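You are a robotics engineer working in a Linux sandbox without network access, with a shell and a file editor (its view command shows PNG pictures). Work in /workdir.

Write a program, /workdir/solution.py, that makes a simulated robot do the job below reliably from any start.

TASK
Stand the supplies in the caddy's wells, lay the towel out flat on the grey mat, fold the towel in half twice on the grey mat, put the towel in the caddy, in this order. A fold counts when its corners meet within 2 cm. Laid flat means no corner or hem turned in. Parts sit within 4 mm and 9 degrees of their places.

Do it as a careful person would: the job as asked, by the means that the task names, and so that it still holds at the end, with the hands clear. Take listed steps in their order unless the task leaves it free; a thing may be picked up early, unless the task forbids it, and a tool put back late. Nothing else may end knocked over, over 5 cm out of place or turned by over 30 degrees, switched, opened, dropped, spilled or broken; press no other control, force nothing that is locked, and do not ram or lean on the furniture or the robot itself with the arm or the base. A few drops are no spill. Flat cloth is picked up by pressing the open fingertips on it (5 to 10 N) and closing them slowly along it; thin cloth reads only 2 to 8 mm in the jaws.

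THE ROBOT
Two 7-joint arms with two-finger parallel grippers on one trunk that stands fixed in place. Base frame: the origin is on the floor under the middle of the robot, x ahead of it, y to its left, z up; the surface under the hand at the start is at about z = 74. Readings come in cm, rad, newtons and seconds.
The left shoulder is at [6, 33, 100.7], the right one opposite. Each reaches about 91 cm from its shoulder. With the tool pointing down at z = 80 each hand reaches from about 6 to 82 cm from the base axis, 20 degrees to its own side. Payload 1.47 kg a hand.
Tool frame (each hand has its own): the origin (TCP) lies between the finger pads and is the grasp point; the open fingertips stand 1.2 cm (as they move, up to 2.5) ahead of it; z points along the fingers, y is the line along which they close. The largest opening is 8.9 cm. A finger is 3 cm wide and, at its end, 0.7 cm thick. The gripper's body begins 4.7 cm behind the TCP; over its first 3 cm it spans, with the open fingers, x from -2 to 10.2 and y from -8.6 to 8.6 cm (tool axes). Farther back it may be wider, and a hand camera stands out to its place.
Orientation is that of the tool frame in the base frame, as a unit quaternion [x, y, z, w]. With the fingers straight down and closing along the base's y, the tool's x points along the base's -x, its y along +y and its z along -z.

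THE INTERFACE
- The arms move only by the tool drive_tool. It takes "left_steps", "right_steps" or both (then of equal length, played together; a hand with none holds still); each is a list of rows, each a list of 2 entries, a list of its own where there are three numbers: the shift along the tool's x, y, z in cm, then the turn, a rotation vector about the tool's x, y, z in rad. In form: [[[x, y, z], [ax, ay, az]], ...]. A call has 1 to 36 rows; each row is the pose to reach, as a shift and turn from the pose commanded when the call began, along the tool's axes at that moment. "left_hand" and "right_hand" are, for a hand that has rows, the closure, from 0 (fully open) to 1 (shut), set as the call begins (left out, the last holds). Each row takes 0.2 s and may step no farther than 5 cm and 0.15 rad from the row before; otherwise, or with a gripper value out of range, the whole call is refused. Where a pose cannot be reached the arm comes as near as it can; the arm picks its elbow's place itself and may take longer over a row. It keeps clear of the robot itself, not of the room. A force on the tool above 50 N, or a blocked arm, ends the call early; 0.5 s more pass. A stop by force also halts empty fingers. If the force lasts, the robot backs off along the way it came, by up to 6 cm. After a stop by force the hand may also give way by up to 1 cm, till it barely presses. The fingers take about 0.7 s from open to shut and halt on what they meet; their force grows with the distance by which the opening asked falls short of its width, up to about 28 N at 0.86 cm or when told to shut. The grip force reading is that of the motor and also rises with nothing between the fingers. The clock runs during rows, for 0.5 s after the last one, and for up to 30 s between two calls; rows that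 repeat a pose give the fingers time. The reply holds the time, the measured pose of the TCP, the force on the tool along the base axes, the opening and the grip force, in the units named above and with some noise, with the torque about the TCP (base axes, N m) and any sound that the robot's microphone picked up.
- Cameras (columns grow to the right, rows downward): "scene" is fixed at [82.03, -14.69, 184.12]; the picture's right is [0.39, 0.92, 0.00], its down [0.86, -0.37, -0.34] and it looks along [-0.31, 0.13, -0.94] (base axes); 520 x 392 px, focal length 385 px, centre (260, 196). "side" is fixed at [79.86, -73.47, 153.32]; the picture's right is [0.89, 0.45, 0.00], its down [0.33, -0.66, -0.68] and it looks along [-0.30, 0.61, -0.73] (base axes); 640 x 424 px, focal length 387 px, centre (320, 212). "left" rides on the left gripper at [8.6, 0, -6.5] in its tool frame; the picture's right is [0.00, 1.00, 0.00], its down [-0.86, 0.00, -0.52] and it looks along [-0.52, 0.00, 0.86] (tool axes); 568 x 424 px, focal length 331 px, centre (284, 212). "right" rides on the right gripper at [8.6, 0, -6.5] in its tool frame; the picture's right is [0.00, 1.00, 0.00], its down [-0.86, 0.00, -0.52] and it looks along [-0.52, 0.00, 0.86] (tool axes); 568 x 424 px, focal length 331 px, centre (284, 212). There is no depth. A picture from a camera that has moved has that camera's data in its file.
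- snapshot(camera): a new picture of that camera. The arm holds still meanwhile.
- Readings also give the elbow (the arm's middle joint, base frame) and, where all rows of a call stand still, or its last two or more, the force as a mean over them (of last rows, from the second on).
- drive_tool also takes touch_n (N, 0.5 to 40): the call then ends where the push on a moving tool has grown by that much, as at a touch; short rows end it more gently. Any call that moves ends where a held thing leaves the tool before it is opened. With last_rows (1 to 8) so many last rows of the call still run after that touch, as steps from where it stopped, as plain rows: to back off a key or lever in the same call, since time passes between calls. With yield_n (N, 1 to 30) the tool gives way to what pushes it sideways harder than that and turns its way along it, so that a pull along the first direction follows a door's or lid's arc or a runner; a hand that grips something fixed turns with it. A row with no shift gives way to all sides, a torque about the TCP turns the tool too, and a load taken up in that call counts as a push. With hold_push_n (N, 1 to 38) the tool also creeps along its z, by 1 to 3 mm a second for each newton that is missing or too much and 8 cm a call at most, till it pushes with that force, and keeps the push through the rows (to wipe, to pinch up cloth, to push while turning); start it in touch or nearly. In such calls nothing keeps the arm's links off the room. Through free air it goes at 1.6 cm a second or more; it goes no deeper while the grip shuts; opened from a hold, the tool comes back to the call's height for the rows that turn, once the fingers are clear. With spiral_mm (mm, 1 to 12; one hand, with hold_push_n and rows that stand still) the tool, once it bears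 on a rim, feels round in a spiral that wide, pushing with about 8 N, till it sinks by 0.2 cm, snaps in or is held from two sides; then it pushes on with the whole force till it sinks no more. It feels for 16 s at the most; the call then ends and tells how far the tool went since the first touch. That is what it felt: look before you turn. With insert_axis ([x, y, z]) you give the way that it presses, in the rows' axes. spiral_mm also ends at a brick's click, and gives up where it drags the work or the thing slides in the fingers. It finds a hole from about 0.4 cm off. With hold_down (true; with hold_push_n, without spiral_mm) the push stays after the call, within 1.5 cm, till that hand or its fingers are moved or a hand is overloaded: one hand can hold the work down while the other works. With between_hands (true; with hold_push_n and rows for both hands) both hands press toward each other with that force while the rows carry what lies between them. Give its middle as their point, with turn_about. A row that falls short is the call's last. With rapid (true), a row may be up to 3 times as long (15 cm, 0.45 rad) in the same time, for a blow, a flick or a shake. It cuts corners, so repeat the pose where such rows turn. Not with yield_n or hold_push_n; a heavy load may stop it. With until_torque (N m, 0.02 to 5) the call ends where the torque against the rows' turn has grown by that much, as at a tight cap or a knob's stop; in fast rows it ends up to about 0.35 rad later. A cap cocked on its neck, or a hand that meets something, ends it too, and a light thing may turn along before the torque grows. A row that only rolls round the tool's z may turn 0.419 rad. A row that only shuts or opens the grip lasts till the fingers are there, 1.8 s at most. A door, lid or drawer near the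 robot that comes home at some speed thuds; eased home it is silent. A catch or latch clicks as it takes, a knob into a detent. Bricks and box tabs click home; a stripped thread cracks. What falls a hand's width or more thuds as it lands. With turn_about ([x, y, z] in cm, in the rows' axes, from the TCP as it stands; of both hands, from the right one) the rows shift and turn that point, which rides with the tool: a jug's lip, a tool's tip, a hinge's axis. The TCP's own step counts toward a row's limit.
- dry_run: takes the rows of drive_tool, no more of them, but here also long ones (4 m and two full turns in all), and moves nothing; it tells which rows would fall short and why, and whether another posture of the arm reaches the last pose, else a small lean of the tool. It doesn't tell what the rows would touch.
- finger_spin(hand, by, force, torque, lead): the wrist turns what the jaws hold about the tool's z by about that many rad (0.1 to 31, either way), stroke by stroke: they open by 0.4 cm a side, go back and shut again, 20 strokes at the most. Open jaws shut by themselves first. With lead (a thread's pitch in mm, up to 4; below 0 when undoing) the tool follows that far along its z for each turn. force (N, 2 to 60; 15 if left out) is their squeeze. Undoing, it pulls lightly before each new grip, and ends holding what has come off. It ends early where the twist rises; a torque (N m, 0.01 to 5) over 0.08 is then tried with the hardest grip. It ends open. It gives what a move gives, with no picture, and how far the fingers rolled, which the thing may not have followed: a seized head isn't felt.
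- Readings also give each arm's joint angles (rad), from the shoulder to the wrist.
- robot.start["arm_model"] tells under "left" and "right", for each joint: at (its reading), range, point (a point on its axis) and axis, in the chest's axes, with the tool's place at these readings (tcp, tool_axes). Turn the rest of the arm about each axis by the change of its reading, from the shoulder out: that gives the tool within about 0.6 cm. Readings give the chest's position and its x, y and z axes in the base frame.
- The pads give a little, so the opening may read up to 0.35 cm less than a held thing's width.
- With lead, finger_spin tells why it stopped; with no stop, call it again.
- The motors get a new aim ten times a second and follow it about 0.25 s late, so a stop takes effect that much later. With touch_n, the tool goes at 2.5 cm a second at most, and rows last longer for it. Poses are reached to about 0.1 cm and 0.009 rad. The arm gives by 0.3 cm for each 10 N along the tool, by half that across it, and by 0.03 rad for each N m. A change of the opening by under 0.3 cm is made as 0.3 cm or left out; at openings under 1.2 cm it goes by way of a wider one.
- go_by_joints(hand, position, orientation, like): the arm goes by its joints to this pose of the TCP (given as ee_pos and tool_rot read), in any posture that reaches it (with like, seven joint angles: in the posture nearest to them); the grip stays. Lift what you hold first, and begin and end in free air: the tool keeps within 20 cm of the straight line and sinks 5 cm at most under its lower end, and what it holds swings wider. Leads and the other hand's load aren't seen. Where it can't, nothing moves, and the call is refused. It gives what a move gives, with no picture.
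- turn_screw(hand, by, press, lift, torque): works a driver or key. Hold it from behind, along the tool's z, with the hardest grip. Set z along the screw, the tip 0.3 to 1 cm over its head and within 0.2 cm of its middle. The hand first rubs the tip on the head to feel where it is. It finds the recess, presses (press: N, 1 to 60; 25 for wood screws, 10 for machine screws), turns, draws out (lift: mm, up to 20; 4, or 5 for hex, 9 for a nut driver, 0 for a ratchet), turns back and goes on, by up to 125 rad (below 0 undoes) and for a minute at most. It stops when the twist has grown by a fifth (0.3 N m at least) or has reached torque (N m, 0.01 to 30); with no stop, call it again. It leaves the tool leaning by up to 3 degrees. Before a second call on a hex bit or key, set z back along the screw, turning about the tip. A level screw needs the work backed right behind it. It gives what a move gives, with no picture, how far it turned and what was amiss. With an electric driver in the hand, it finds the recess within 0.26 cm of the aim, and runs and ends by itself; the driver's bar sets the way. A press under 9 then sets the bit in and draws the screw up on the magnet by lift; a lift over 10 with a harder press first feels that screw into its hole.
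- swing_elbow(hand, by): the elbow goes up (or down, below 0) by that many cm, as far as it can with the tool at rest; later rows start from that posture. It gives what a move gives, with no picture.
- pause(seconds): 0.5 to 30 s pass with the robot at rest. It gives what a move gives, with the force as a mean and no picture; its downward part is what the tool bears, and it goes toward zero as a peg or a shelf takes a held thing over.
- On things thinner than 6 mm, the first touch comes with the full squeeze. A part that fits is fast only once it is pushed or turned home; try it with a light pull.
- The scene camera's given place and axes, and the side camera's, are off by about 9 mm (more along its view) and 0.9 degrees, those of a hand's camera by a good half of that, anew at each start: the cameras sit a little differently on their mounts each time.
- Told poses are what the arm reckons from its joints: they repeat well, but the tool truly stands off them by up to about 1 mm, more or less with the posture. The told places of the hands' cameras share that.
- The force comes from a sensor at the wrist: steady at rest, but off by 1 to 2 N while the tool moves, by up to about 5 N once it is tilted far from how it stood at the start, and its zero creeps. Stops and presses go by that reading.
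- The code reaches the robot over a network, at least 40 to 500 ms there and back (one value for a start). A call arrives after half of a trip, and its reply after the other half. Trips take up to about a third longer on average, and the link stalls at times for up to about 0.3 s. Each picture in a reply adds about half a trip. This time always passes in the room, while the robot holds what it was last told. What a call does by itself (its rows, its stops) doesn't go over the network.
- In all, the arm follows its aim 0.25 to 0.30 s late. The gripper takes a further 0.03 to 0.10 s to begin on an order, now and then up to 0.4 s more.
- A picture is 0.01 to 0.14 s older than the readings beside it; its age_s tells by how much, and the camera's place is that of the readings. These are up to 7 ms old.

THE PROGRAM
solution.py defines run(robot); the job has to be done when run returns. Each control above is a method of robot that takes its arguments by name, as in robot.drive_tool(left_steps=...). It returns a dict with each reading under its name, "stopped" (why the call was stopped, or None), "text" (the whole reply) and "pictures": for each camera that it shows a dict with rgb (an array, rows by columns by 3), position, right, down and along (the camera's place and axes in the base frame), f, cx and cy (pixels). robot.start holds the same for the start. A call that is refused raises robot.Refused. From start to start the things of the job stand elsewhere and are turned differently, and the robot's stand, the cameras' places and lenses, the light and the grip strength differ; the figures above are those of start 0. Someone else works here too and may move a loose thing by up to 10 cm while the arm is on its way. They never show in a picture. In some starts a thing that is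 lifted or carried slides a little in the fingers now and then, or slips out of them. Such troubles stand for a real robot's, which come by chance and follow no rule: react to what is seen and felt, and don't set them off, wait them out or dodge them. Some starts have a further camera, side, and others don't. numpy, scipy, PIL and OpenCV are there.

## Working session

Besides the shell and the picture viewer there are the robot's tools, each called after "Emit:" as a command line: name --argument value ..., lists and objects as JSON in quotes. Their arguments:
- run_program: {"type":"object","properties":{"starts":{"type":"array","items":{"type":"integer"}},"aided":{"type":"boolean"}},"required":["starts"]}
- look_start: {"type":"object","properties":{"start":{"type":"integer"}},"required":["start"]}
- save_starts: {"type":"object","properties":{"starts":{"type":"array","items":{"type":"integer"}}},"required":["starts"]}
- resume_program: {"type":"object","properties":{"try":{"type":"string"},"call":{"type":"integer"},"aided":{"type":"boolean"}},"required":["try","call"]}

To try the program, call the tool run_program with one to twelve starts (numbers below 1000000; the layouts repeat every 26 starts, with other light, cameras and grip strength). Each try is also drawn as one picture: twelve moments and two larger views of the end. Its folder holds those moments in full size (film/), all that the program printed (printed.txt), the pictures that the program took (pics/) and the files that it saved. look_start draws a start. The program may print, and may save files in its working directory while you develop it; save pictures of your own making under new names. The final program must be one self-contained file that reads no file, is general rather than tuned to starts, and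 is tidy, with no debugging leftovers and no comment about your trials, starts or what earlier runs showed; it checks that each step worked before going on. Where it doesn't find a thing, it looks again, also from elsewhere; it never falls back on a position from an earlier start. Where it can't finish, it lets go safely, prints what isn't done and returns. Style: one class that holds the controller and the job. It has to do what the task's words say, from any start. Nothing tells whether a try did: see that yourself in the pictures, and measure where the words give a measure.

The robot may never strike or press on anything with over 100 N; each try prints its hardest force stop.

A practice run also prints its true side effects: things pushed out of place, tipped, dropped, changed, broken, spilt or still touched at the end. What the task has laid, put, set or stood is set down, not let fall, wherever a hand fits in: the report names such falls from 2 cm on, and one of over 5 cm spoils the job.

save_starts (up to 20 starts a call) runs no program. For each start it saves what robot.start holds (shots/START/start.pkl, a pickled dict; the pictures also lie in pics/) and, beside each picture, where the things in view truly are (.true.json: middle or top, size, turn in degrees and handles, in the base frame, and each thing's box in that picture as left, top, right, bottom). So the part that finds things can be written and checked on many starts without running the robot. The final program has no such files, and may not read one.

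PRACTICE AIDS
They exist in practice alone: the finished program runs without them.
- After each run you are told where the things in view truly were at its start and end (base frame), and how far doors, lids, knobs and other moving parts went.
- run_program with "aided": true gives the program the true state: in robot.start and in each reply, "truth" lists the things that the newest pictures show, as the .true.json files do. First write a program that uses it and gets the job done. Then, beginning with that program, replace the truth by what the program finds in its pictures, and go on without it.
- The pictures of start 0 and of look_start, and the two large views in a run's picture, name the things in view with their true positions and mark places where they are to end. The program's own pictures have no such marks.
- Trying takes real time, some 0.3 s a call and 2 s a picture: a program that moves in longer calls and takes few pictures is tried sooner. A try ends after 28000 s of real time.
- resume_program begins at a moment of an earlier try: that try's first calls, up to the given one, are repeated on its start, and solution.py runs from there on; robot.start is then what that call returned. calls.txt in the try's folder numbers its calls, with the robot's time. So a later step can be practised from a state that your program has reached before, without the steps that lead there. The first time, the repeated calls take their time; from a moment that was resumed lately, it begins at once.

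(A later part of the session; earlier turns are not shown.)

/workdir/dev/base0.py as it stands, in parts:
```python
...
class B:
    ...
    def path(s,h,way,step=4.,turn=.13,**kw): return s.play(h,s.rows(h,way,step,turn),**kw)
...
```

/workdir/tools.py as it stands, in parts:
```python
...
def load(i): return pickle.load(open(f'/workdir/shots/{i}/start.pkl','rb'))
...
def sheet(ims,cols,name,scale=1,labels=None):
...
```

Emit:
run_program --starts '[212,213,214,215,216,217,218,219,220,221,222,223]'

```text
start 212: the program ran to its end; ended at 534 s after 267 calls; force stops 0; side effects: none; picture: runs/037_start212/film.png
truly, at the start (base frame, cm): receiver battery middle [51.9, 15.3, 76.8], turned 88.0 degrees; shaft oiler middle [34.5, 15.3, 78.1], turned -85.0 degrees; spares case middle [60.4, 6.3, 76.3], turned 66.0 degrees; grease pot middle [45.4, 13.4, 76.3], turned -109.0 degrees; cell tester middle [67.3, 11.6, 77.2], turned -161.0 degrees; towel middle [65.1, -12.9, 76.4], its own corners [[68.7, -5.7, 74.3], [58.6, -10.6, 74.4], [56.4, -23.8, 74.4], [71.7, -6.3, 76.7]], 22% lying open; grey mat top [49.0, -44.2, 74.0], turned 90.0 degrees; caddy top [39.5, -9.6, 74.4], turned 90.0 degrees; pond caddy middle [39.5, -6.2, 75.5], turned -90.0 degrees; knurled nut middle [33.5, 31.0, 74.9], turned -90.0 degrees; scrap tray middle [50.5, 31.0, 75.5], turned -90.0 degrees
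truly, at the end (base frame, cm): receiver battery middle [29.8, 4.3, 77.2], turned -1.0 degrees; shaft oiler middle [34.8, 4.2, 78.5], turned -56.0 degrees; spares case middle [39.8, 4.1, 76.7], turned 89.0 degrees; grease pot middle [44.7, 4.0, 76.7], turned -80.0 degrees; cell tester middle [49.8, 3.9, 77.6], turned 89.0 degrees; towel middle [40.1, -9.5, 76.4], its own corners [[49.3, -16.5, 75.8], [48.5, -16.4, 76.6], [48.0, -16.2, 74.7], [48.4, -17.2, 75.1]], 22% lying open; grey mat top [49.0, -44.2, 74.0], turned 90.0 degrees; caddy top [39.4, -9.8, 74.4], turned 89.0 degrees; spinner nut middle [33.5, 51.0, 75.2], turned -90.0 degrees; knurled nut middle [33.5, 45.0, 74.9], turned -90.0 degrees; chipped propeller middle [33.5, 38.0, 75.3], turned -90.0 degrees

start 213: the program ran to its end; ended at 577 s after 297 calls; force stops 0; side effects: none; picture: runs/037_start213/film.png
truly, at the start (base frame, cm): receiver battery middle [66.0, 37.4, 76.8], turned -122.0 degrees; shaft oiler middle [55.4, 36.6, 78.1], turned -3.0 degrees; spares case middle [75.8, 36.0, 76.3], turned -62.0 degrees; grease pot middle [38.9, 42.7, 76.3], turned -134.0 degrees; cell tester middle [58.4, 46.5, 77.2], turned -137.0 degrees; towel middle [66.3, 13.8, 76.4], its own corners [[70.7, 19.5, 74.3], [59.7, 17.2, 74.4], [55.3, 4.7, 74.6], [74.3, 18.9, 75.9]], 23% lying open; grey mat top [49.0, -14.2, 74.0], turned 90.0 degrees; caddy top [39.5, 20.4, 74.4], turned 90.0 degrees; knurled nut middle [33.5, 61.0, 74.9], turned -90.0 degrees; scrap tray middle [50.5, 61.0, 75.5], turned -90.0 degrees; pond caddy middle [39.5, 23.8, 75.5], turned -90.0 degrees; chipped propeller middle [33.5, 68.0, 75.3], turned -90.0 degrees
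truly, at the end (base frame, cm): receiver battery middle [29.6, 34.5, 77.2], turned -90.0 degrees; shaft oiler middle [34.6, 34.4, 78.5], turned -3.0 degrees; spares case middle [39.6, 34.4, 76.7], turned 90.0 degrees; grease pot middle [44.5, 34.5, 76.7], turned -164.0 degrees; cell tester middle [49.5, 34.4, 77.6], turned -90.0 degrees; towel middle [40.1, 20.4, 76.3], its own corners [[49.7, 13.7, 76.0], [49.0, 13.8, 76.6], [48.5, 13.6, 74.7], [49.2, 13.9, 74.9]], 22% lying open; grey mat top [49.0, -14.2, 74.0], turned 90.0 degrees; caddy top [39.5, 20.5, 74.4], turned 90.0 degrees; knurled nut middle [33.5, 61.0, 74.9], turned -90.0 degrees; chipped propeller middle [33.5, 68.0, 75.3], turned -90.0 degrees; knurled nut middle [33.5, 75.0, 74.9], turned -90.0 degrees; teal t-shirt middle [47.6, -48.2, 76.6], its own corners (two of the hem, then the upper outer ends) [[42.4, -58.5, 74.2], [40.8, -41.2, 74.7], [46.5, -44.2, 74.1], [47.2, -52.8, 74.1]], the middle of its top edge [48.9, -41.3, 75.1], 22% lying open

start 214: the program ran to its end; ended at 621 s after 300 calls; force stops 0; side effects: none; picture: runs/037_start214/film.png
truly, at the start (base frame, cm): receiver battery middle [61.1, 63.7, 76.8], turned 93.0 degrees; shaft oiler middle [29.2, 62.3, 78.1], turned 75.0 degrees; spares case middle [67.1, 55.6, 76.3], turned 89.0 degrees; grease pot middle [47.3, 63.9, 76.3], turned 146.0 degrees; cell tester middle [24.2, 64.7, 77.2], turned 109.0 degrees; towel middle [64.2, 38.4, 76.3], its own corners [[65.7, 46.1, 74.3], [57.0, 38.9, 74.4], [58.0, 26.4, 74.4], [70.5, 46.6, 76.8]], 23% lying open; grey mat top [49.0, 5.8, 74.0], turned 90.0 degrees; caddy top [39.5, 40.4, 74.4], turned 90.0 degrees; teal t-shirt middle [47.6,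 -28.2, 76.6], its own corners (two of the hem, then the upper outer ends) [[42.5, -38.5, 74.2], [40.8, -21.2, 74.7], [46.5, -24.1, 74.1], [47.2, -32.8, 74.1]], the middle of its top edge [48.9, -21.3, 75.1], 22% lying open
truly, at the end (base frame, cm): receiver battery middle [29.4, 54.2, 77.2], turned 90.0 degrees; shaft oiler middle [34.4, 54.2, 78.5], turned 15.0 degrees; spares case middle [39.4, 54.2, 76.7], turned 90.0 degrees; grease pot middle [44.4, 54.2, 76.7], turned 116.0 degrees; cell tester middle [49.4, 54.2, 77.6], turned -90.0 degrees; towel middle [40.0, 41.1, 76.2], its own corners [[47.9, 33.6, 74.7], [48.3, 33.7, 75.2], [49.2, 33.5, 75.5], [48.1, 33.4, 76.4]], 23% lying open; grey mat top [49.0, 5.8, 74.0], turned 90.0 degrees; caddy top [39.4, 40.3, 74.4], turned 90.0 degrees; pond caddy middle [39.4, 43.7, 75.5], turned -90.0 degrees; folded teal t-shirt middle [45.0, -54.7, 77.1], turned -89.0 degrees; teal t-shirt middle [47.6, -28.2, 76.6], its own corners (two of the hem, then the upper outer ends) [[42.5, -38.5, 74.2], [40.8, -21.2, 74.7], [46.5, -24.1, 74.1], [47.2, -32.8, 74.1]], the middle of its top edge [48.9, -21.3, 75.1], 22% lying open

start 215: the program ran to its end; ended at 1091 s after 530 calls; force stops 0; side effects: none; picture: runs/037_start215/film.png
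truly, at the start (base frame, cm): receiver battery middle [57.0, 22.2, 76.8], turned -72.0 degrees; shaft oiler middle [34.0, 35.7, 78.1], turned -135.0 degrees; spares case middle [58.0, 32.8, 76.3], turned 22.0 degrees; grease pot middle [43.8, 34.8, 76.3], turned -130.0 degrees; cell tester middle [67.5, 32.2, 77.2], turned -138.0 degrees; towel middle [63.7, 4.8, 76.4], its own corners [[64.8, 12.0, 74.3], [56.4, 5.0, 74.4], [58.0, -8.3, 74.3], [69.1, 13.2, 77.1]], 24% lying open; grey mat top [49.0, -24.2, 74.0], turned 90.0 degrees; caddy top [39.5, 10.4, 74.4], turned 90.0 degrees; pond caddy middle [39.5, 13.8, 75.5], turned -90.0 degrees; knurled nut middle [33.5, 51.0, 74.9], turned -90.0 degrees; scrap tray middle [50.5, 51.0, 75.5], turned -90.0 degrees
truly, at the end (base frame, cm): receiver battery middle [29.6, 24.3, 77.2], turned -92.0 degrees; shaft oiler middle [34.6, 24.2, 78.5], turned -167.0 degrees; spares case middle [39.6, 24.0, 76.7], turned -91.0 degrees; grease pot middle [44.6, 24.1, 76.7], turned -131.0 degrees; cell tester middle [49.6, 23.9, 77.6], turned 89.0 degrees; towel middle [39.9, 10.1, 76.5], its own corners [[49.0, 3.8, 74.7], [48.4, 2.1, 74.7], [48.9, 2.9, 75.7], [48.4, 3.1, 76.3]], 22% lying open; grey mat top [49.0, -24.2, 74.0], turned 90.0 degrees; caddy top [39.4, 10.2, 74.4], turned 89.0 degrees; chipped propeller middle [33.5, 58.0, 75.3], turned -90.0 degrees; knurled nut middle [33.5, 51.0, 74.9], turned -90.0 degrees; knurled nut middle [33.5, 65.0, 74.9], turned -90.0 degrees; spinner nut middle [33.5, 71.0, 75.2], turned -90.0 degrees; teal t-shirt middle [47.7, -58.2, 76.5], its own corners (two of the hem, then the upper outer ends) [[42.4, -68.5, 74.2], [40.8, -51.2, 74.7], [46.5, -54.2, 74.1], [47.2, -62.8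, 74.1]], the middle of its top edge [49.1, -51.2, 75.0], 22% lying open

start 216: the program ran to its end; ended at 672 s after 326 calls; force stops 0; side effects: none; picture: runs/037_start216/film.png
truly, at the start (base frame, cm): receiver battery middle [61.8, 27.0, 76.8], turned -125.0 degrees; shaft oiler middle [30.1, 37.3, 78.1], turned -110.0 degrees; spares case middle [64.3, 34.9, 76.3], turned 105.0 degrees; grease pot middle [46.5, 42.0, 76.3], turned 0.0 degrees; cell tester middle [76.1, 40.3, 77.2], turned 67.0 degrees; towel middle [76.6, 12.6, 76.1], its own corners [[73.9, 20.6, 74.3], [68.7, 10.3, 74.9], [73.9, -1.6, 74.3], [88.7, 20.3, 74.3]], 30% lying open; grey mat top [54.0, -19.2, 74.0], turned 90.0 degrees; caddy top [44.5, 15.4, 74.4], turned 90.0 degrees; pond caddy middle [44.5, 18.8, 75.5], turned -90.0 degrees; knurled nut middle [38.5, 56.0, 74.9], turned -90.0 degrees; scrap tray middle [55.5, 56.0, 75.5], turned -90.0 degrees; chipped propeller middle [38.5, 63.0, 75.3], turned -90.0 degrees
truly, at the end (base frame, cm): receiver battery middle [34.3, 29.1, 77.2], turned -89.0 degrees; shaft oiler middle [39.3, 29.2, 78.5], turned -170.0 degrees; spares case middle [44.3, 29.2, 76.7], turned 91.0 degrees; grease pot middle [49.2, 29.2, 76.7], turned 1.0 degrees; cell tester middle [54.3, 29.3, 77.6], turned 90.0 degrees; towel middle [44.5, 16.1, 76.0], its own corners [[52.8, 8.1, 77.9], [53.4, 9.0, 77.2], [53.4, 8.2, 76.7], [53.4, 9.7, 74.9]], 24% lying open; grey mat top [54.0, -19.2, 74.0], turned 90.0 degrees; caddy top [44.4, 15.3, 74.4], turned 91.0 degrees; knurled nut middle [38.5, 56.0, 74.9], turned -90.0 degrees; chipped propeller middle [38.5, 63.0, 75.3], turned -90.0 degrees; knurled nut middle [38.5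, 70.0, 74.9], turned -90.0 degrees

start 217: the program ran to its end; ended at 633 s after 290 calls; force stops 0; side effects: none; picture: runs/037_start217/film.png
truly, at the start (base frame, cm): receiver battery middle [52.9, 34.2, 76.8], turned 76.0 degrees; shaft oiler middle [32.2, 34.0, 78.1], turned -173.0 degrees; spares case middle [65.9, 34.5, 76.3], turned 146.0 degrees; grease pot middle [43.2, 35.3, 76.3], turned -96.0 degrees; cell tester middle [65.8, 25.4, 77.2], turned -43.0 degrees; towel middle [63.2, 8.2, 76.3], its own corners [[65.1, 15.5, 74.3], [56.0, 9.0, 74.4], [57.0, -4.5, 74.4], [69.4, 16.1, 76.4]], 23% lying open; grey mat top [49.0, -24.2, 74.0], turned 90.0 degrees; caddy top [39.5, 10.4, 74.4], turned 90.0 degrees; pond caddy middle [39.5, 13.8, 75.5], turned -90.0 degrees; knurled nut middle [33.5, 51.0, 74.9], turned -90.0 degrees; scrap tray middle [50.5, 51.0, 75.5], turned -90.0 degrees; chipped propeller middle [33.5, 58.0, 75.3], turned -90.0 degrees
truly, at the end (base frame, cm): receiver battery middle [29.7, 24.6, 77.2], turned 90.0 degrees; shaft oiler middle [34.6, 24.5, 78.5], turned 126.0 degrees; spares case middle [39.7, 24.5, 76.7], turned 90.0 degrees; grease pot middle [44.7, 24.7, 76.7], turned -97.0 degrees; cell tester middle [49.6, 24.5, 77.6], turned -90.0 degrees; towel middle [41.1, 11.0, 76.2], its own corners [[50.3, 3.2, 75.9], [49.7, 3.4, 76.6], [48.4, 3.3, 74.7], [49.3, 3.8, 74.7]], 23% lying open; grey mat top [49.0, -24.2, 74.0], turned 90.0 degrees; caddy top [39.7, 10.7, 74.4], turned 90.0 degrees; chipped propeller middle [33.5, 58.0, 75.3], turned -90.0 degrees; knurled nut middle [33.5, 51.0, 74.9], turned -90.0 degrees; knurled nut middle [33.5, 65.0, 74.9], turned -90.0 degrees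; teal t-shirt middle [47.6, -58.2, 76.6], its own corners (two of the hem, then the upper outer ends) [[42.5, -68.5, 74.2], [40.8, -51.2, 74.7], [46.5, -54.1, 74.1], [47.2, -62.8, 74.1]], the middle of its top edge [48.9, -51.3, 75.1], 22% lying open

start 218: the program ran to its end; ended at 670 s after 296 calls; force stops 0; side effects: none; picture: runs/037_start218/film.png
truly, at the start (base frame, cm): receiver battery middle [35.4, 32.9, 76.8], turned -148.0 degrees; shaft oiler middle [25.8, 31.6, 78.1], turned -174.0 degrees; spares case middle [45.1, 36.1, 76.3], turned 6.0 degrees; grease pot middle [74.2, 25.5, 76.3], turned 61.0 degrees; cell tester middle [62.0, 33.9, 77.2], turned 144.0 degrees; towel middle [66.1, 9.0, 76.3], its own corners [[70.4, 15.6, 74.3], [59.7, 12.0, 74.4], [56.1, -0.6, 74.4], [73.6, 14.8, 77.0]], 23% lying open; grey mat top [49.0, -24.2, 74.0], turned 90.0 degrees; caddy top [39.5, 10.4, 74.4], turned 90.0 degrees; pond caddy middle [39.5, 13.8, 75.5], turned -90.0 degrees; knurled nut middle [33.5, 51.0, 74.9], turned -90.0 degrees; scrap tray middle [50.5, 51.0, 75.5], turned -90.0 degrees; chipped propeller middle [33.5, 58.0, 75.3], turned -90.0 degrees; knurled nut middle [33.5, 65.0, 74.9], turned -90.0 degrees
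truly, at the end (base frame, cm): receiver battery middle [29.3, 24.3, 77.2], turned -91.0 degrees; shaft oiler middle [34.4, 24.3, 78.5], turned 127.0 degrees; spares case middle [39.3, 24.3, 76.7], turned -90.0 degrees; grease pot middle [44.3, 24.3, 76.7], turned 61.0 degrees; cell tester middle [49.4, 24.3, 77.6], turned 90.0 degrees; towel middle [39.7, 10.9, 76.3], its own corners [[48.4, 3.4, 75.5], [48.0, 3.6, 76.3], [47.3, 3.0, 74.7], [48.2, 3.1, 75.0]], 23% lying open; grey mat top [49.0, -24.2, 74.0], turned 90.0 degrees; caddy top [39.2, 10.4, 74.4], turned 90.0 degrees; chipped propeller middle [33.5, 58.0, 75.3], turned -90.0 degrees; knurled nut middle [33.5, 51.0, 74.9], turned -90.0 degrees; knurled nut middle [33.5, 65.0, 74.9], turned -90.0 degrees; spinner nut middle [33.5, 71.0, 75.2], turned -90.0 degrees; teal t-shirt middle [47.6, -58.2, 76.6], its own corners (two of the hem, then the upper outer ends) [[42.5, -68.5, 74.2], [40.8, -51.2, 74.7], [46.5, -54.1, 74.1], [47.2, -62.8, 74.1]], the middle of its top edge [48.9, -51.3, 75.1], 22% lying open

start 219: the program ran to its end; ended at 2629 s after 1185 calls; force stops 0; side effects: none; picture: runs/037_start219/film.png
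truly, at the start (base frame, cm): receiver battery middle [28.7, 32.4, 76.8], turned -151.0 degrees; shaft oiler middle [43.9, 32.5, 78.1], turned -6.0 degrees; spares case middle [51.1, 34.5, 76.3], turned 65.0 degrees; grease pot middle [57.3, 28.2, 76.3], turned 110.0 degrees; cell tester middle [73.2, 22.6, 77.2], turned -67.0 degrees; towel middle [64.8, 9.7, 76.3], its own corners [[63.2, 17.3, 74.3], [57.4, 7.7, 74.4], [63.5, -4.5, 74.4], [69.1, 20.0, 76.6]], 23% lying open; grey mat top [49.0, -24.2, 74.0], turned 90.0 degrees; caddy top [39.5, 10.4, 74.4], turned 90.0 degrees; pond caddy middle [39.5, 13.8, 75.5], turned -90.0 degrees; knurled nut middle [33.5, 51.0, 74.9], turned -90.0 degrees; scrap tray middle [50.5, 51.0, 75.5], turned -90.0 degrees
truly, at the end (base frame, cm): receiver battery middle [29.6, 24.3, 77.2], turned -91.0 degrees; shaft oiler middle [34.6, 24.2, 78.5], turned -7.0 degrees; spares case middle [39.5, 24.3, 76.7], turned 89.0 degrees; grease pot middle [44.6, 24.2, 76.7], turned 111.0 degrees; cell tester middle [49.6, 24.1, 77.6], turned -91.0 degrees; towel middle [40.5, 11.4, 76.0], its own corners [[48.8, 4.1, 74.7], [49.7, 4.6, 74.8], [50.6, 4.3, 75.6], [49.6, 4.2, 76.3]], 24% lying open; grey mat top [49.0, -24.2, 74.0], turned 90.0 degrees; caddy top [39.4, 10.3, 74.4], turned 89.0 degrees; chipped propeller middle [33.5, 58.0, 75.3], turned -90.0 degrees; knurled nut middle [33.5, 51.0, 74.9], turned -90.0 degrees; knurled nut middle [33.5, 65.0, 74.9], turned -90.0 degrees; spinner nut middle [33.5, 71.0, 75.2], turned -90.0 degrees; teal t-shirt middle [47.6, -58.2, 76.6], its own corners (two of the hem, then the upper outer ends) [[42.5, -68.5, 74.2], [40.8, -51.2, 74.7], [46.5, -54.1, 74.1], [47.2, -62.8, 74.1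]], the middle of its top edge [48.9, -51.2, 75.0], 22% lying open

start 220: the program ran to its end; ended at 2064 s after 906 calls; force stops 0; side effects: none; picture: runs/037_start220/film.png
truly, at the start (base frame, cm): receiver battery middle [54.7, 12.4, 76.8], turned -6.0 degrees; shaft oiler middle [36.2, 14.7, 78.1], turned 37.0 degrees; spares case middle [72.3, 15.0, 76.3], turned 146.0 degrees; grease pot middle [63.5, 8.3, 76.3], turned -80.0 degrees; cell tester middle [43.0, 14.6, 77.2], turned 0.0 degrees; towel middle [67.4, -13.1, 76.3], its own corners [[68.9, -5.1, 74.6], [60.6, -12.6, 74.4], [61.5, -25.7, 74.4], [73.1, -4.9, 76.4]], 24% lying open; grey mat top [49.0, -44.2, 74.0], turned 90.0 degrees; caddy top [39.5, -9.6, 74.4], turned 90.0 degrees; scrap tray middle [50.5, 31.0, 75.5], turned -90.0 degrees; knurled nut middle [33.5, 31.0, 74.9], turned -90.0 degrees; chipped propeller middle [33.5, 38.0, 75.3], turned -90.0 degrees; pond caddy middle [39.5, -6.2, 75.5], turned -90.0 degrees; knurled nut middle [33.5, 45.0, 74.9], turned -90.0 degrees
truly, at the end (base frame, cm): receiver battery middle [29.6, 4.2, 77.2], turned -90.0 degrees; shaft oiler middle [34.7, 4.1, 78.5], turned 67.0 degrees; spares case middle [39.6, 3.9, 76.7], turned 89.0 degrees; grease pot middle [44.7, 3.9, 76.7], turned -50.0 degrees; cell tester middle [49.7, 3.8, 77.6], turned -91.0 degrees; towel middle [40.7, -8.8, 75.9], its own corners [[48.2, -16.8, 74.7], [49.3, -16.9, 74.9], [50.0, -17.1, 75.4], [48.9, -17.1, 76.6]], 25% lying open; grey mat top [49.0, -44.2, 74.0], turned 90.0 degrees; caddy top [39.5, -9.9, 74.4], turned 89.0 degrees; knurled nut middle [33.5, 45.0, 74.9], turned -90.0 degrees; chipped propeller middle [33.5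, 38.0, 75.3], turned -90.0 degrees
Not done: the cell tester no longer shows in its well.

start 221: the program ran to its end; ended at 532 s after 246 calls; force stops 0; side effects: none; picture: runs/037_start221/film.png
truly, at the start (base frame, cm): receiver battery middle [73.6, 62.5, 76.8], turned -60.0 degrees; shaft oiler middle [46.2, 71.8, 78.1], turned 27.0 degrees; spares case middle [64.6, 73.1, 76.3], turned -6.0 degrees; grease pot middle [30.2, 72.4, 76.3], turned 103.0 degrees; cell tester middle [59.6, 66.3, 77.2], turned -99.0 degrees; towel middle [71.0, 46.9, 76.4], its own corners [[73.5, 54.3, 74.3], [63.8, 48.2, 74.4], [63.7, 35.4, 74.4], [78.1, 54.2, 76.5]], 23% lying open; grey mat top [49.0, 15.8, 74.0], turned 90.0 degrees; caddy top [39.5, 50.4, 74.4], turned 90.0 degrees; pond caddy middle [39.5, 53.8, 75.5], turned -90.0 degrees; teal t-shirt middle [47.6, -18.2, 76.6], its own corners (two of the hem, then the upper outer ends) [[42.5, -28.5, 74.2], [40.8, -11.2, 74.7], [46.5, -14.1, 74.1], [47.2, -22.8, 74.1]], the middle of its top edge [48.9, -11.3, 75.1], 22% lying open
truly, at the end (base frame, cm): receiver battery middle [29.7, 64.7, 77.2], turned -1.0 degrees; shaft oiler middle [34.7, 64.6, 78.5], turned -8.0 degrees; spares case middle [39.7, 64.5, 76.7], turned 89.0 degrees; grease pot middle [44.6, 64.3, 76.7], turned 42.0 degrees; cell tester middle [49.7, 64.3, 77.6], turned -91.0 degrees; towel middle [40.2, 50.4, 76.3], its own corners [[48.3, 43.2, 75.4], [48.6, 43.5, 75.8], [49.3, 43.1, 77.1], [48.7, 43.2, 77.9]], 22% lying open; grey mat top [49.0, 15.8, 74.0], turned 90.0 degrees; caddy top [39.4, 50.6, 74.4], turned 89.0 degrees; pond caddy middle [39.4, 54.0, 75.5], turned -91.0 degrees; folded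 teal t-shirt middle [45.0, -44.7, 77.1], turned -89.0 degrees; folded teal t-shirt middle [46.0, -44.3, 75.0], turned -91.0 degrees

start 222: the program ran to its end; ended at 1101 s after 542 calls; force stops 0; side effects: none; picture: runs/037_start222/film.png
truly, at the start (base frame, cm): receiver battery middle [39.8, 29.8, 76.8], turned 80.0 degrees; shaft oiler middle [34.3, 27.9, 78.1], turned -37.0 degrees; spares case middle [63.1, 26.0, 76.3], turned 53.0 degrees; grease pot middle [54.1, 27.2, 76.3], turned 168.0 degrees; cell tester middle [73.8, 23.0, 77.2], turned -68.0 degrees; towel middle [66.8, 7.5, 76.4], its own corners [[68.0, 14.7, 74.3], [59.5, 7.6, 74.4], [60.8, -5.0, 74.4], [72.8, 15.9, 76.4]], 23% lying open; grey mat top [54.0, -29.2, 74.0], turned 90.0 degrees; caddy top [44.5, 5.4, 74.4], turned 90.0 degrees; pond caddy middle [44.5, 8.8, 75.5], turned -90.0 degrees; knurled nut middle [38.5, 46.0, 74.9], turned -90.0 degrees
truly, at the end (base frame, cm): receiver battery middle [34.6, 19.3, 77.2], turned 89.0 degrees; shaft oiler middle [39.6, 19.2, 78.5], turned -97.0 degrees; spares case middle [44.5, 19.2, 76.7], turned -92.0 degrees; grease pot middle [49.4, 19.1, 76.7], turned -162.0 degrees; cell tester middle [54.5, 19.0, 77.6], turned -91.0 degrees; towel middle [44.7, 5.7, 76.3], its own corners [[52.4, -2.0, 75.8], [53.1, -1.6, 77.2], [52.3, -2.0, 74.7], [52.9, -2.2, 75.1]], 23% lying open; grey mat top [54.0, -29.2, 74.0], turned 90.0 degrees; caddy top [44.3, 5.3, 74.4], turned 89.0 degrees; chipped propeller middle [38.5, 53.0, 75.3], turned -90.0 degrees; knurled nut middle [38.5, 60.0, 74.9], turned -90.0 degrees; knurled nut middle [38.5, 46.0, 74.9], turned -90.0 degrees

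start 223: the program ran to its end; ended at 849 s after 382 calls; force stops 0; side effects: none; picture: runs/037_start223/film.png
truly, at the start (base frame, cm): receiver battery middle [73.6, 24.5, 76.8], turned 15.0 degrees; shaft oiler middle [37.3, 31.5, 78.1], turned -100.0 degrees; spares case middle [61.7, 32.2, 76.3], turned 126.0 degrees; grease pot middle [48.7, 35.5, 76.3], turned 180.0 degrees; cell tester middle [43.5, 35.9, 77.2], turned -74.0 degrees; towel middle [70.0, 11.4, 76.4], its own corners [[72.2, 18.8, 74.3], [62.9, 12.5, 74.4], [62.3, -0.3, 74.6], [77.1, 19.3, 76.9]], 23% lying open; grey mat top [49.0, -24.2, 74.0], turned 90.0 degrees; caddy top [39.5, 10.4, 74.4], turned 90.0 degrees; pond caddy middle [39.5, 13.8, 75.5], turned -90.0 degrees; knurled nut middle [33.5, 51.0, 74.9], turned -90.0 degrees; scrap tray middle [50.5, 51.0, 75.5], turned -90.0 degrees; chipped propeller middle [33.5, 58.0, 75.3], turned -90.0 degrees
truly, at the end (base frame, cm): receiver battery middle [29.7, 24.6, 77.2], turned -1.0 degrees; shaft oiler middle [34.7, 24.6, 78.5], turned -99.0 degrees; spares case middle [39.7, 24.4, 76.7], turned 89.0 degrees; grease pot middle [44.6, 24.3, 76.7], turned -179.0 degrees; cell tester middle [49.7, 24.4, 77.6], turned -91.0 degrees; towel middle [40.4, 10.7, 76.2], its own corners [[49.6, 4.1, 75.2], [49.3, 4.4, 74.7], [48.8, 3.4, 76.8], [50.1, 3.7, 75.6]], 23% lying open; grey mat top [49.0, -24.2, 74.0], turned 90.0 degrees; caddy top [39.4, 10.6, 74.4], turned 89.0 degrees; chipped propeller middle [33.5, 58.0, 75.3], turned -90.0 degrees; knurled nut middle [33.5, 51.0, 74.9], turned -90.0 degrees; knurled nut middle [33.5, 65.0, 74.9], turned -90.0 degrees; teal t-shirt middle [47.6, -58.2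, 76.6], its own corners (two of the hem, then the upper outer ends) [[42.5, -68.5, 74.2], [40.8, -51.2, 74.7], [46.5, -54.1, 74.1], [47.2, -62.8, 74.1]], the middle of its top edge [48.9, -51.3, 75.1], 22% lying open
```

```bash
cd /workdir; cp solution.py /tmp/solution_037.py; cp -r src /tmp/src_037; ls runs/037_start219/pics | head -8; ls runs/037_start219/pics/*.png | wc -l; head -c 1200 runs/037_start219/calls.txt; cat runs/037_start219/pics/$(ls runs/037_start219/pics | grep json | tail -1)
```

```text
000_left.json
000_left.png
000_right.json
000_right.png
000_scene.json
000_scene.png
000_side.json
000_side.png
269
1 3.5 s go_by_joints
2 4.3 s drive_tool
3 4.4 s snapshot
4 7.1 s drive_tool
5 7.2 s snapshot
6 11.8 s drive_tool
7 11.9 s snapshot
8 15.4 s drive_tool
9 16.4 s drive_tool
10 20.1 s go_by_joints
11 20.9 s drive_tool
12 20.9 s snapshot
13 23.6 s drive_tool
14 23.7 s snapshot
15 28.4 s drive_tool
16 28.5 s snapshot
17 32.0 s drive_tool
18 32.0 s snapshot
19 37.9 s drive_tool
20 38.0 s snapshot
21 43.5 s drive_tool
22 43.5 s snapshot
23 46.5 s go_by_joints
24 48.7 s drive_tool
25 48.8 s snapshot
26 51.5 s drive_tool
27 51.5 s snapshot
28 54.2 s drive_tool
29 54.3 s snapshot
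30 65.2 s drive_tool
31 65.3 s snapshot
32 68.3 s drive_tool
33 68.4 s snapshot
34 71.3 s drive_tool
35 72.5 s drive_tool
36 73.8 s drive_tool
37 76.8 s drive_tool
38 76.9 s snapshot
39 78.7 s drive_tool
40 78.8 s snapshot
41 83.6 s drive_tool
42 84.8 s drive_tool
43 86.4 s drive_tool
44 87.8 s drive_tool
45 87.9 s snapshot
46 92.6 s drive_tool
47 92.7 s snapshot
48 97.3 s drive_tool
49 97.4 s snapshot
50 101.9 s drive_tool
51 101.9 s snapshot
52 106.2 s drive_tool
53 106.3 s snapshot
54 115.7 s drive_tool
55 115.8 s snapshot
56 120.8 s drive_tool
57 120.9 s snapshot
58 125.2 s drive_tool
59 125.3 s snapshot
60 129.{"position": [23.42, -15.34, 90.45], "right": [-0.715, 0.6922, -0.0985], "down": [0.5586, 0.6503, 0.5149], "along": [0.4204, 0.313, -0.8516], "f": 330.6, "cx": 284.0, "cy": 212.0, "age_s": 0.04}
```

View /workdir/runs/037_start220/film.png

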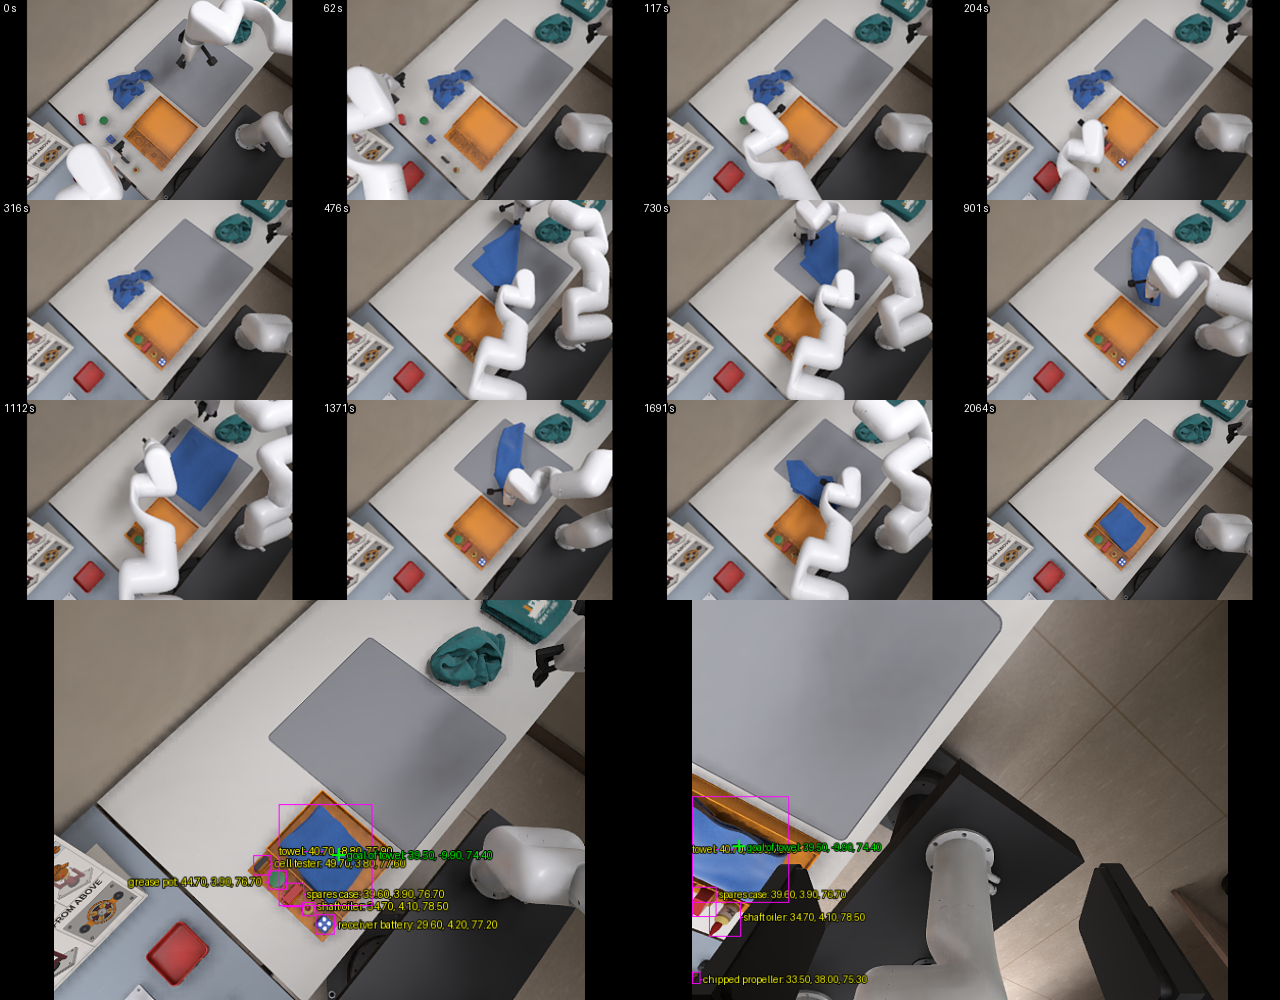

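```bash
cd /workdir && cat > sh3.py <<'E'
import sys,os,re
from tools import *
# usage: sh3.py RUN_start first last scale cols [minheight]
d='runs/'+sys.argv[1]; a,b=int(sys.argv[2]),int(sys.argv[3]); sc=float(sys.argv[4]); cols=int(sys.argv[5]); minh=float(sys.argv[6]) if len(sys.argv)>6 else 0
T=[l.split()[1] for l in open(d+'/calls.txt') if 'snapshot' in l]
F=[f for f in sorted(glob.glob(d+'/pics/*.png'),key=lambda f:int(os.path.basename(f).split('_')[0])) if not os.path.basename(f).startswith('000')]
print(len(T),len(F),[os.path.basename(f) for f in F[:5]])
ims=[];lab=[]
for k,f in enumerate(F):
    if a<=k<=b and json.load(open(f[:-3]+'json'))['position'][2]-74>=minh:
        ims.append(cv2.imread(f)[...,::-1]); lab.append(f'{k} {f.split("_")[-1][0]} {float(T[k]):.0f}' if len(T)==len(F) else str(k))
ims=[cv2.resize(i,None,fx=sc,fy=sc,interpolation=cv2.INTER_AREA) for i in ims]
sheet(ims,cols,'v/a.png',1,lab)
E
python3 sh3.py 037_start219 42 150 0.27 12
```

```text
265 265 ['003_left.png', '006_left.png', '008_left.png', '015_right.png', '017_right.png']
```

View /workdir/v/a.png

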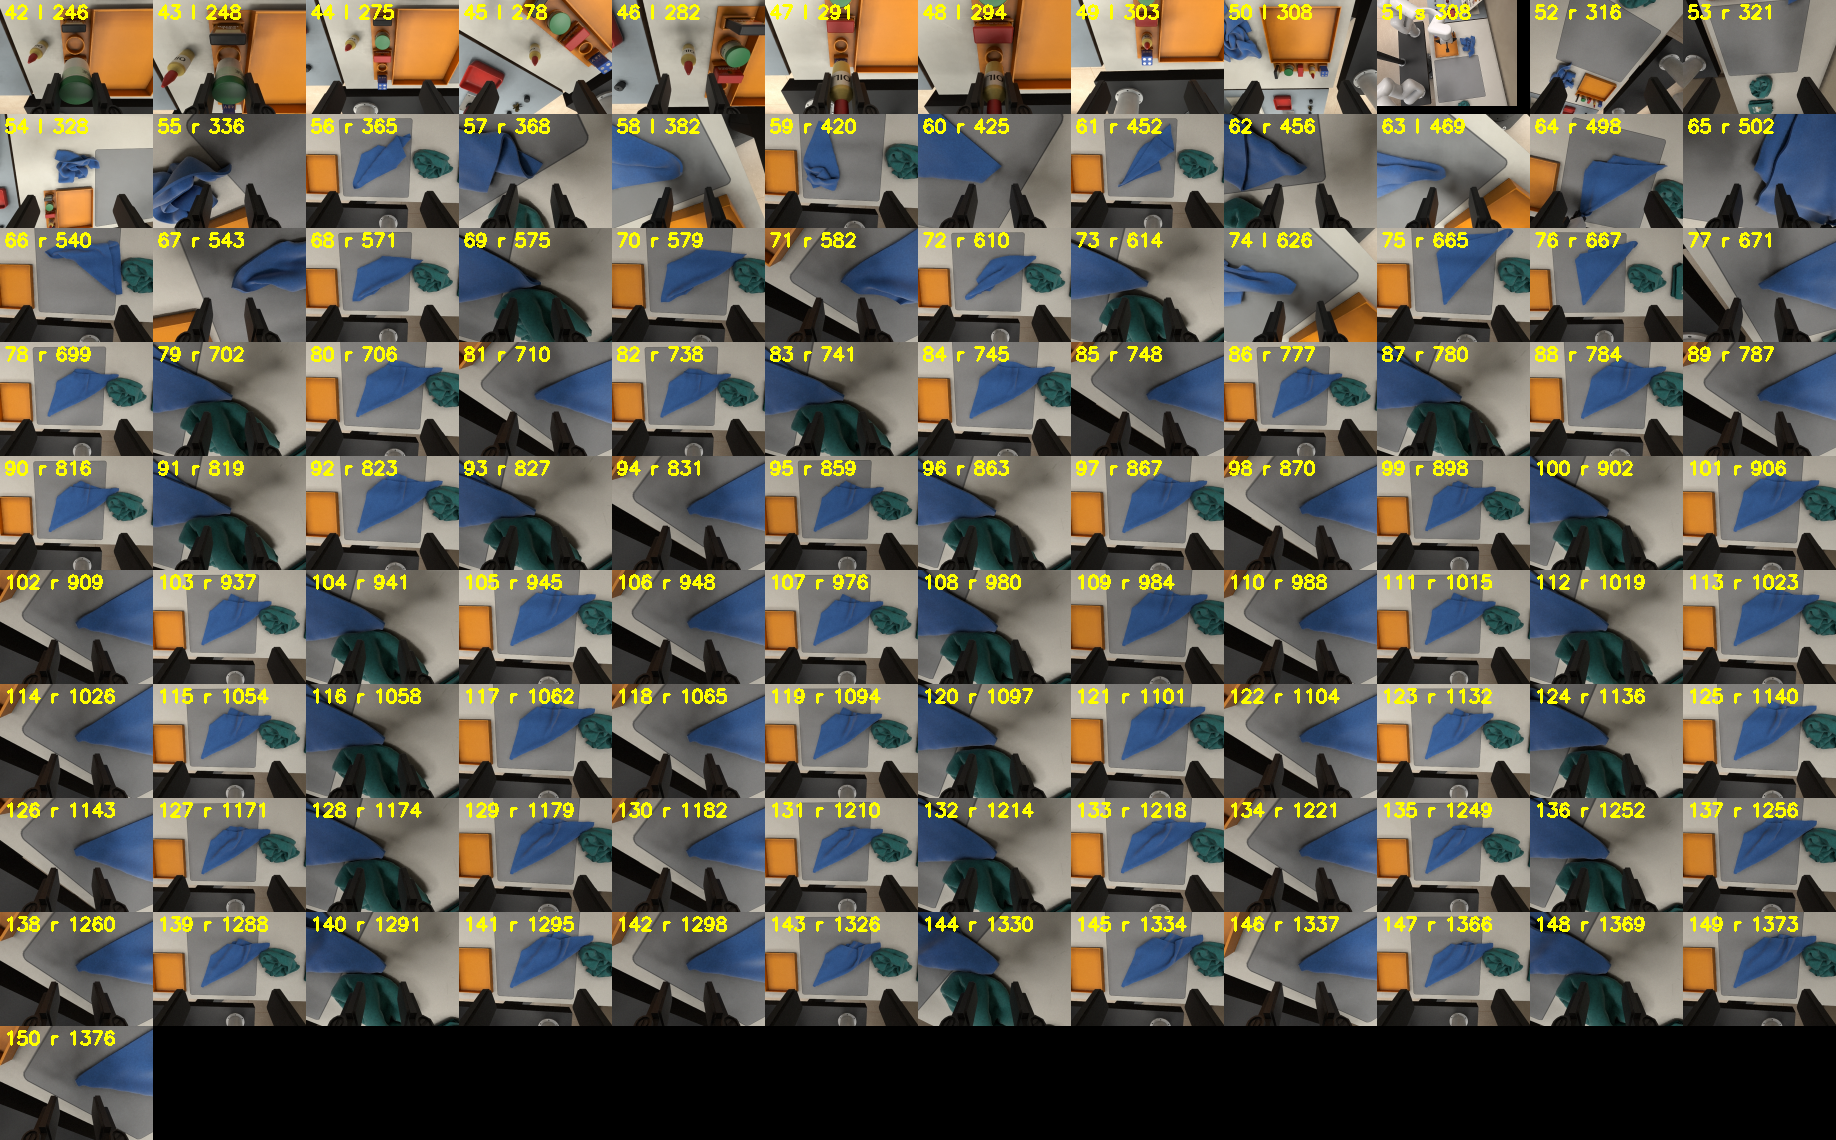

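```bash
cd /workdir && python3 sh3.py 037_start219 150 300 0.27 12; cp v/a.png v/b.png; python3 sh3.py 037_start220 50 300 0.24 14
```

```text
265 265 ['003_left.png', '006_left.png', '008_left.png', '015_right.png', '017_right.png']
170 170 ['005_left.png', '007_left.png', '010_left.png', '016_right.png', '018_right.png']
```

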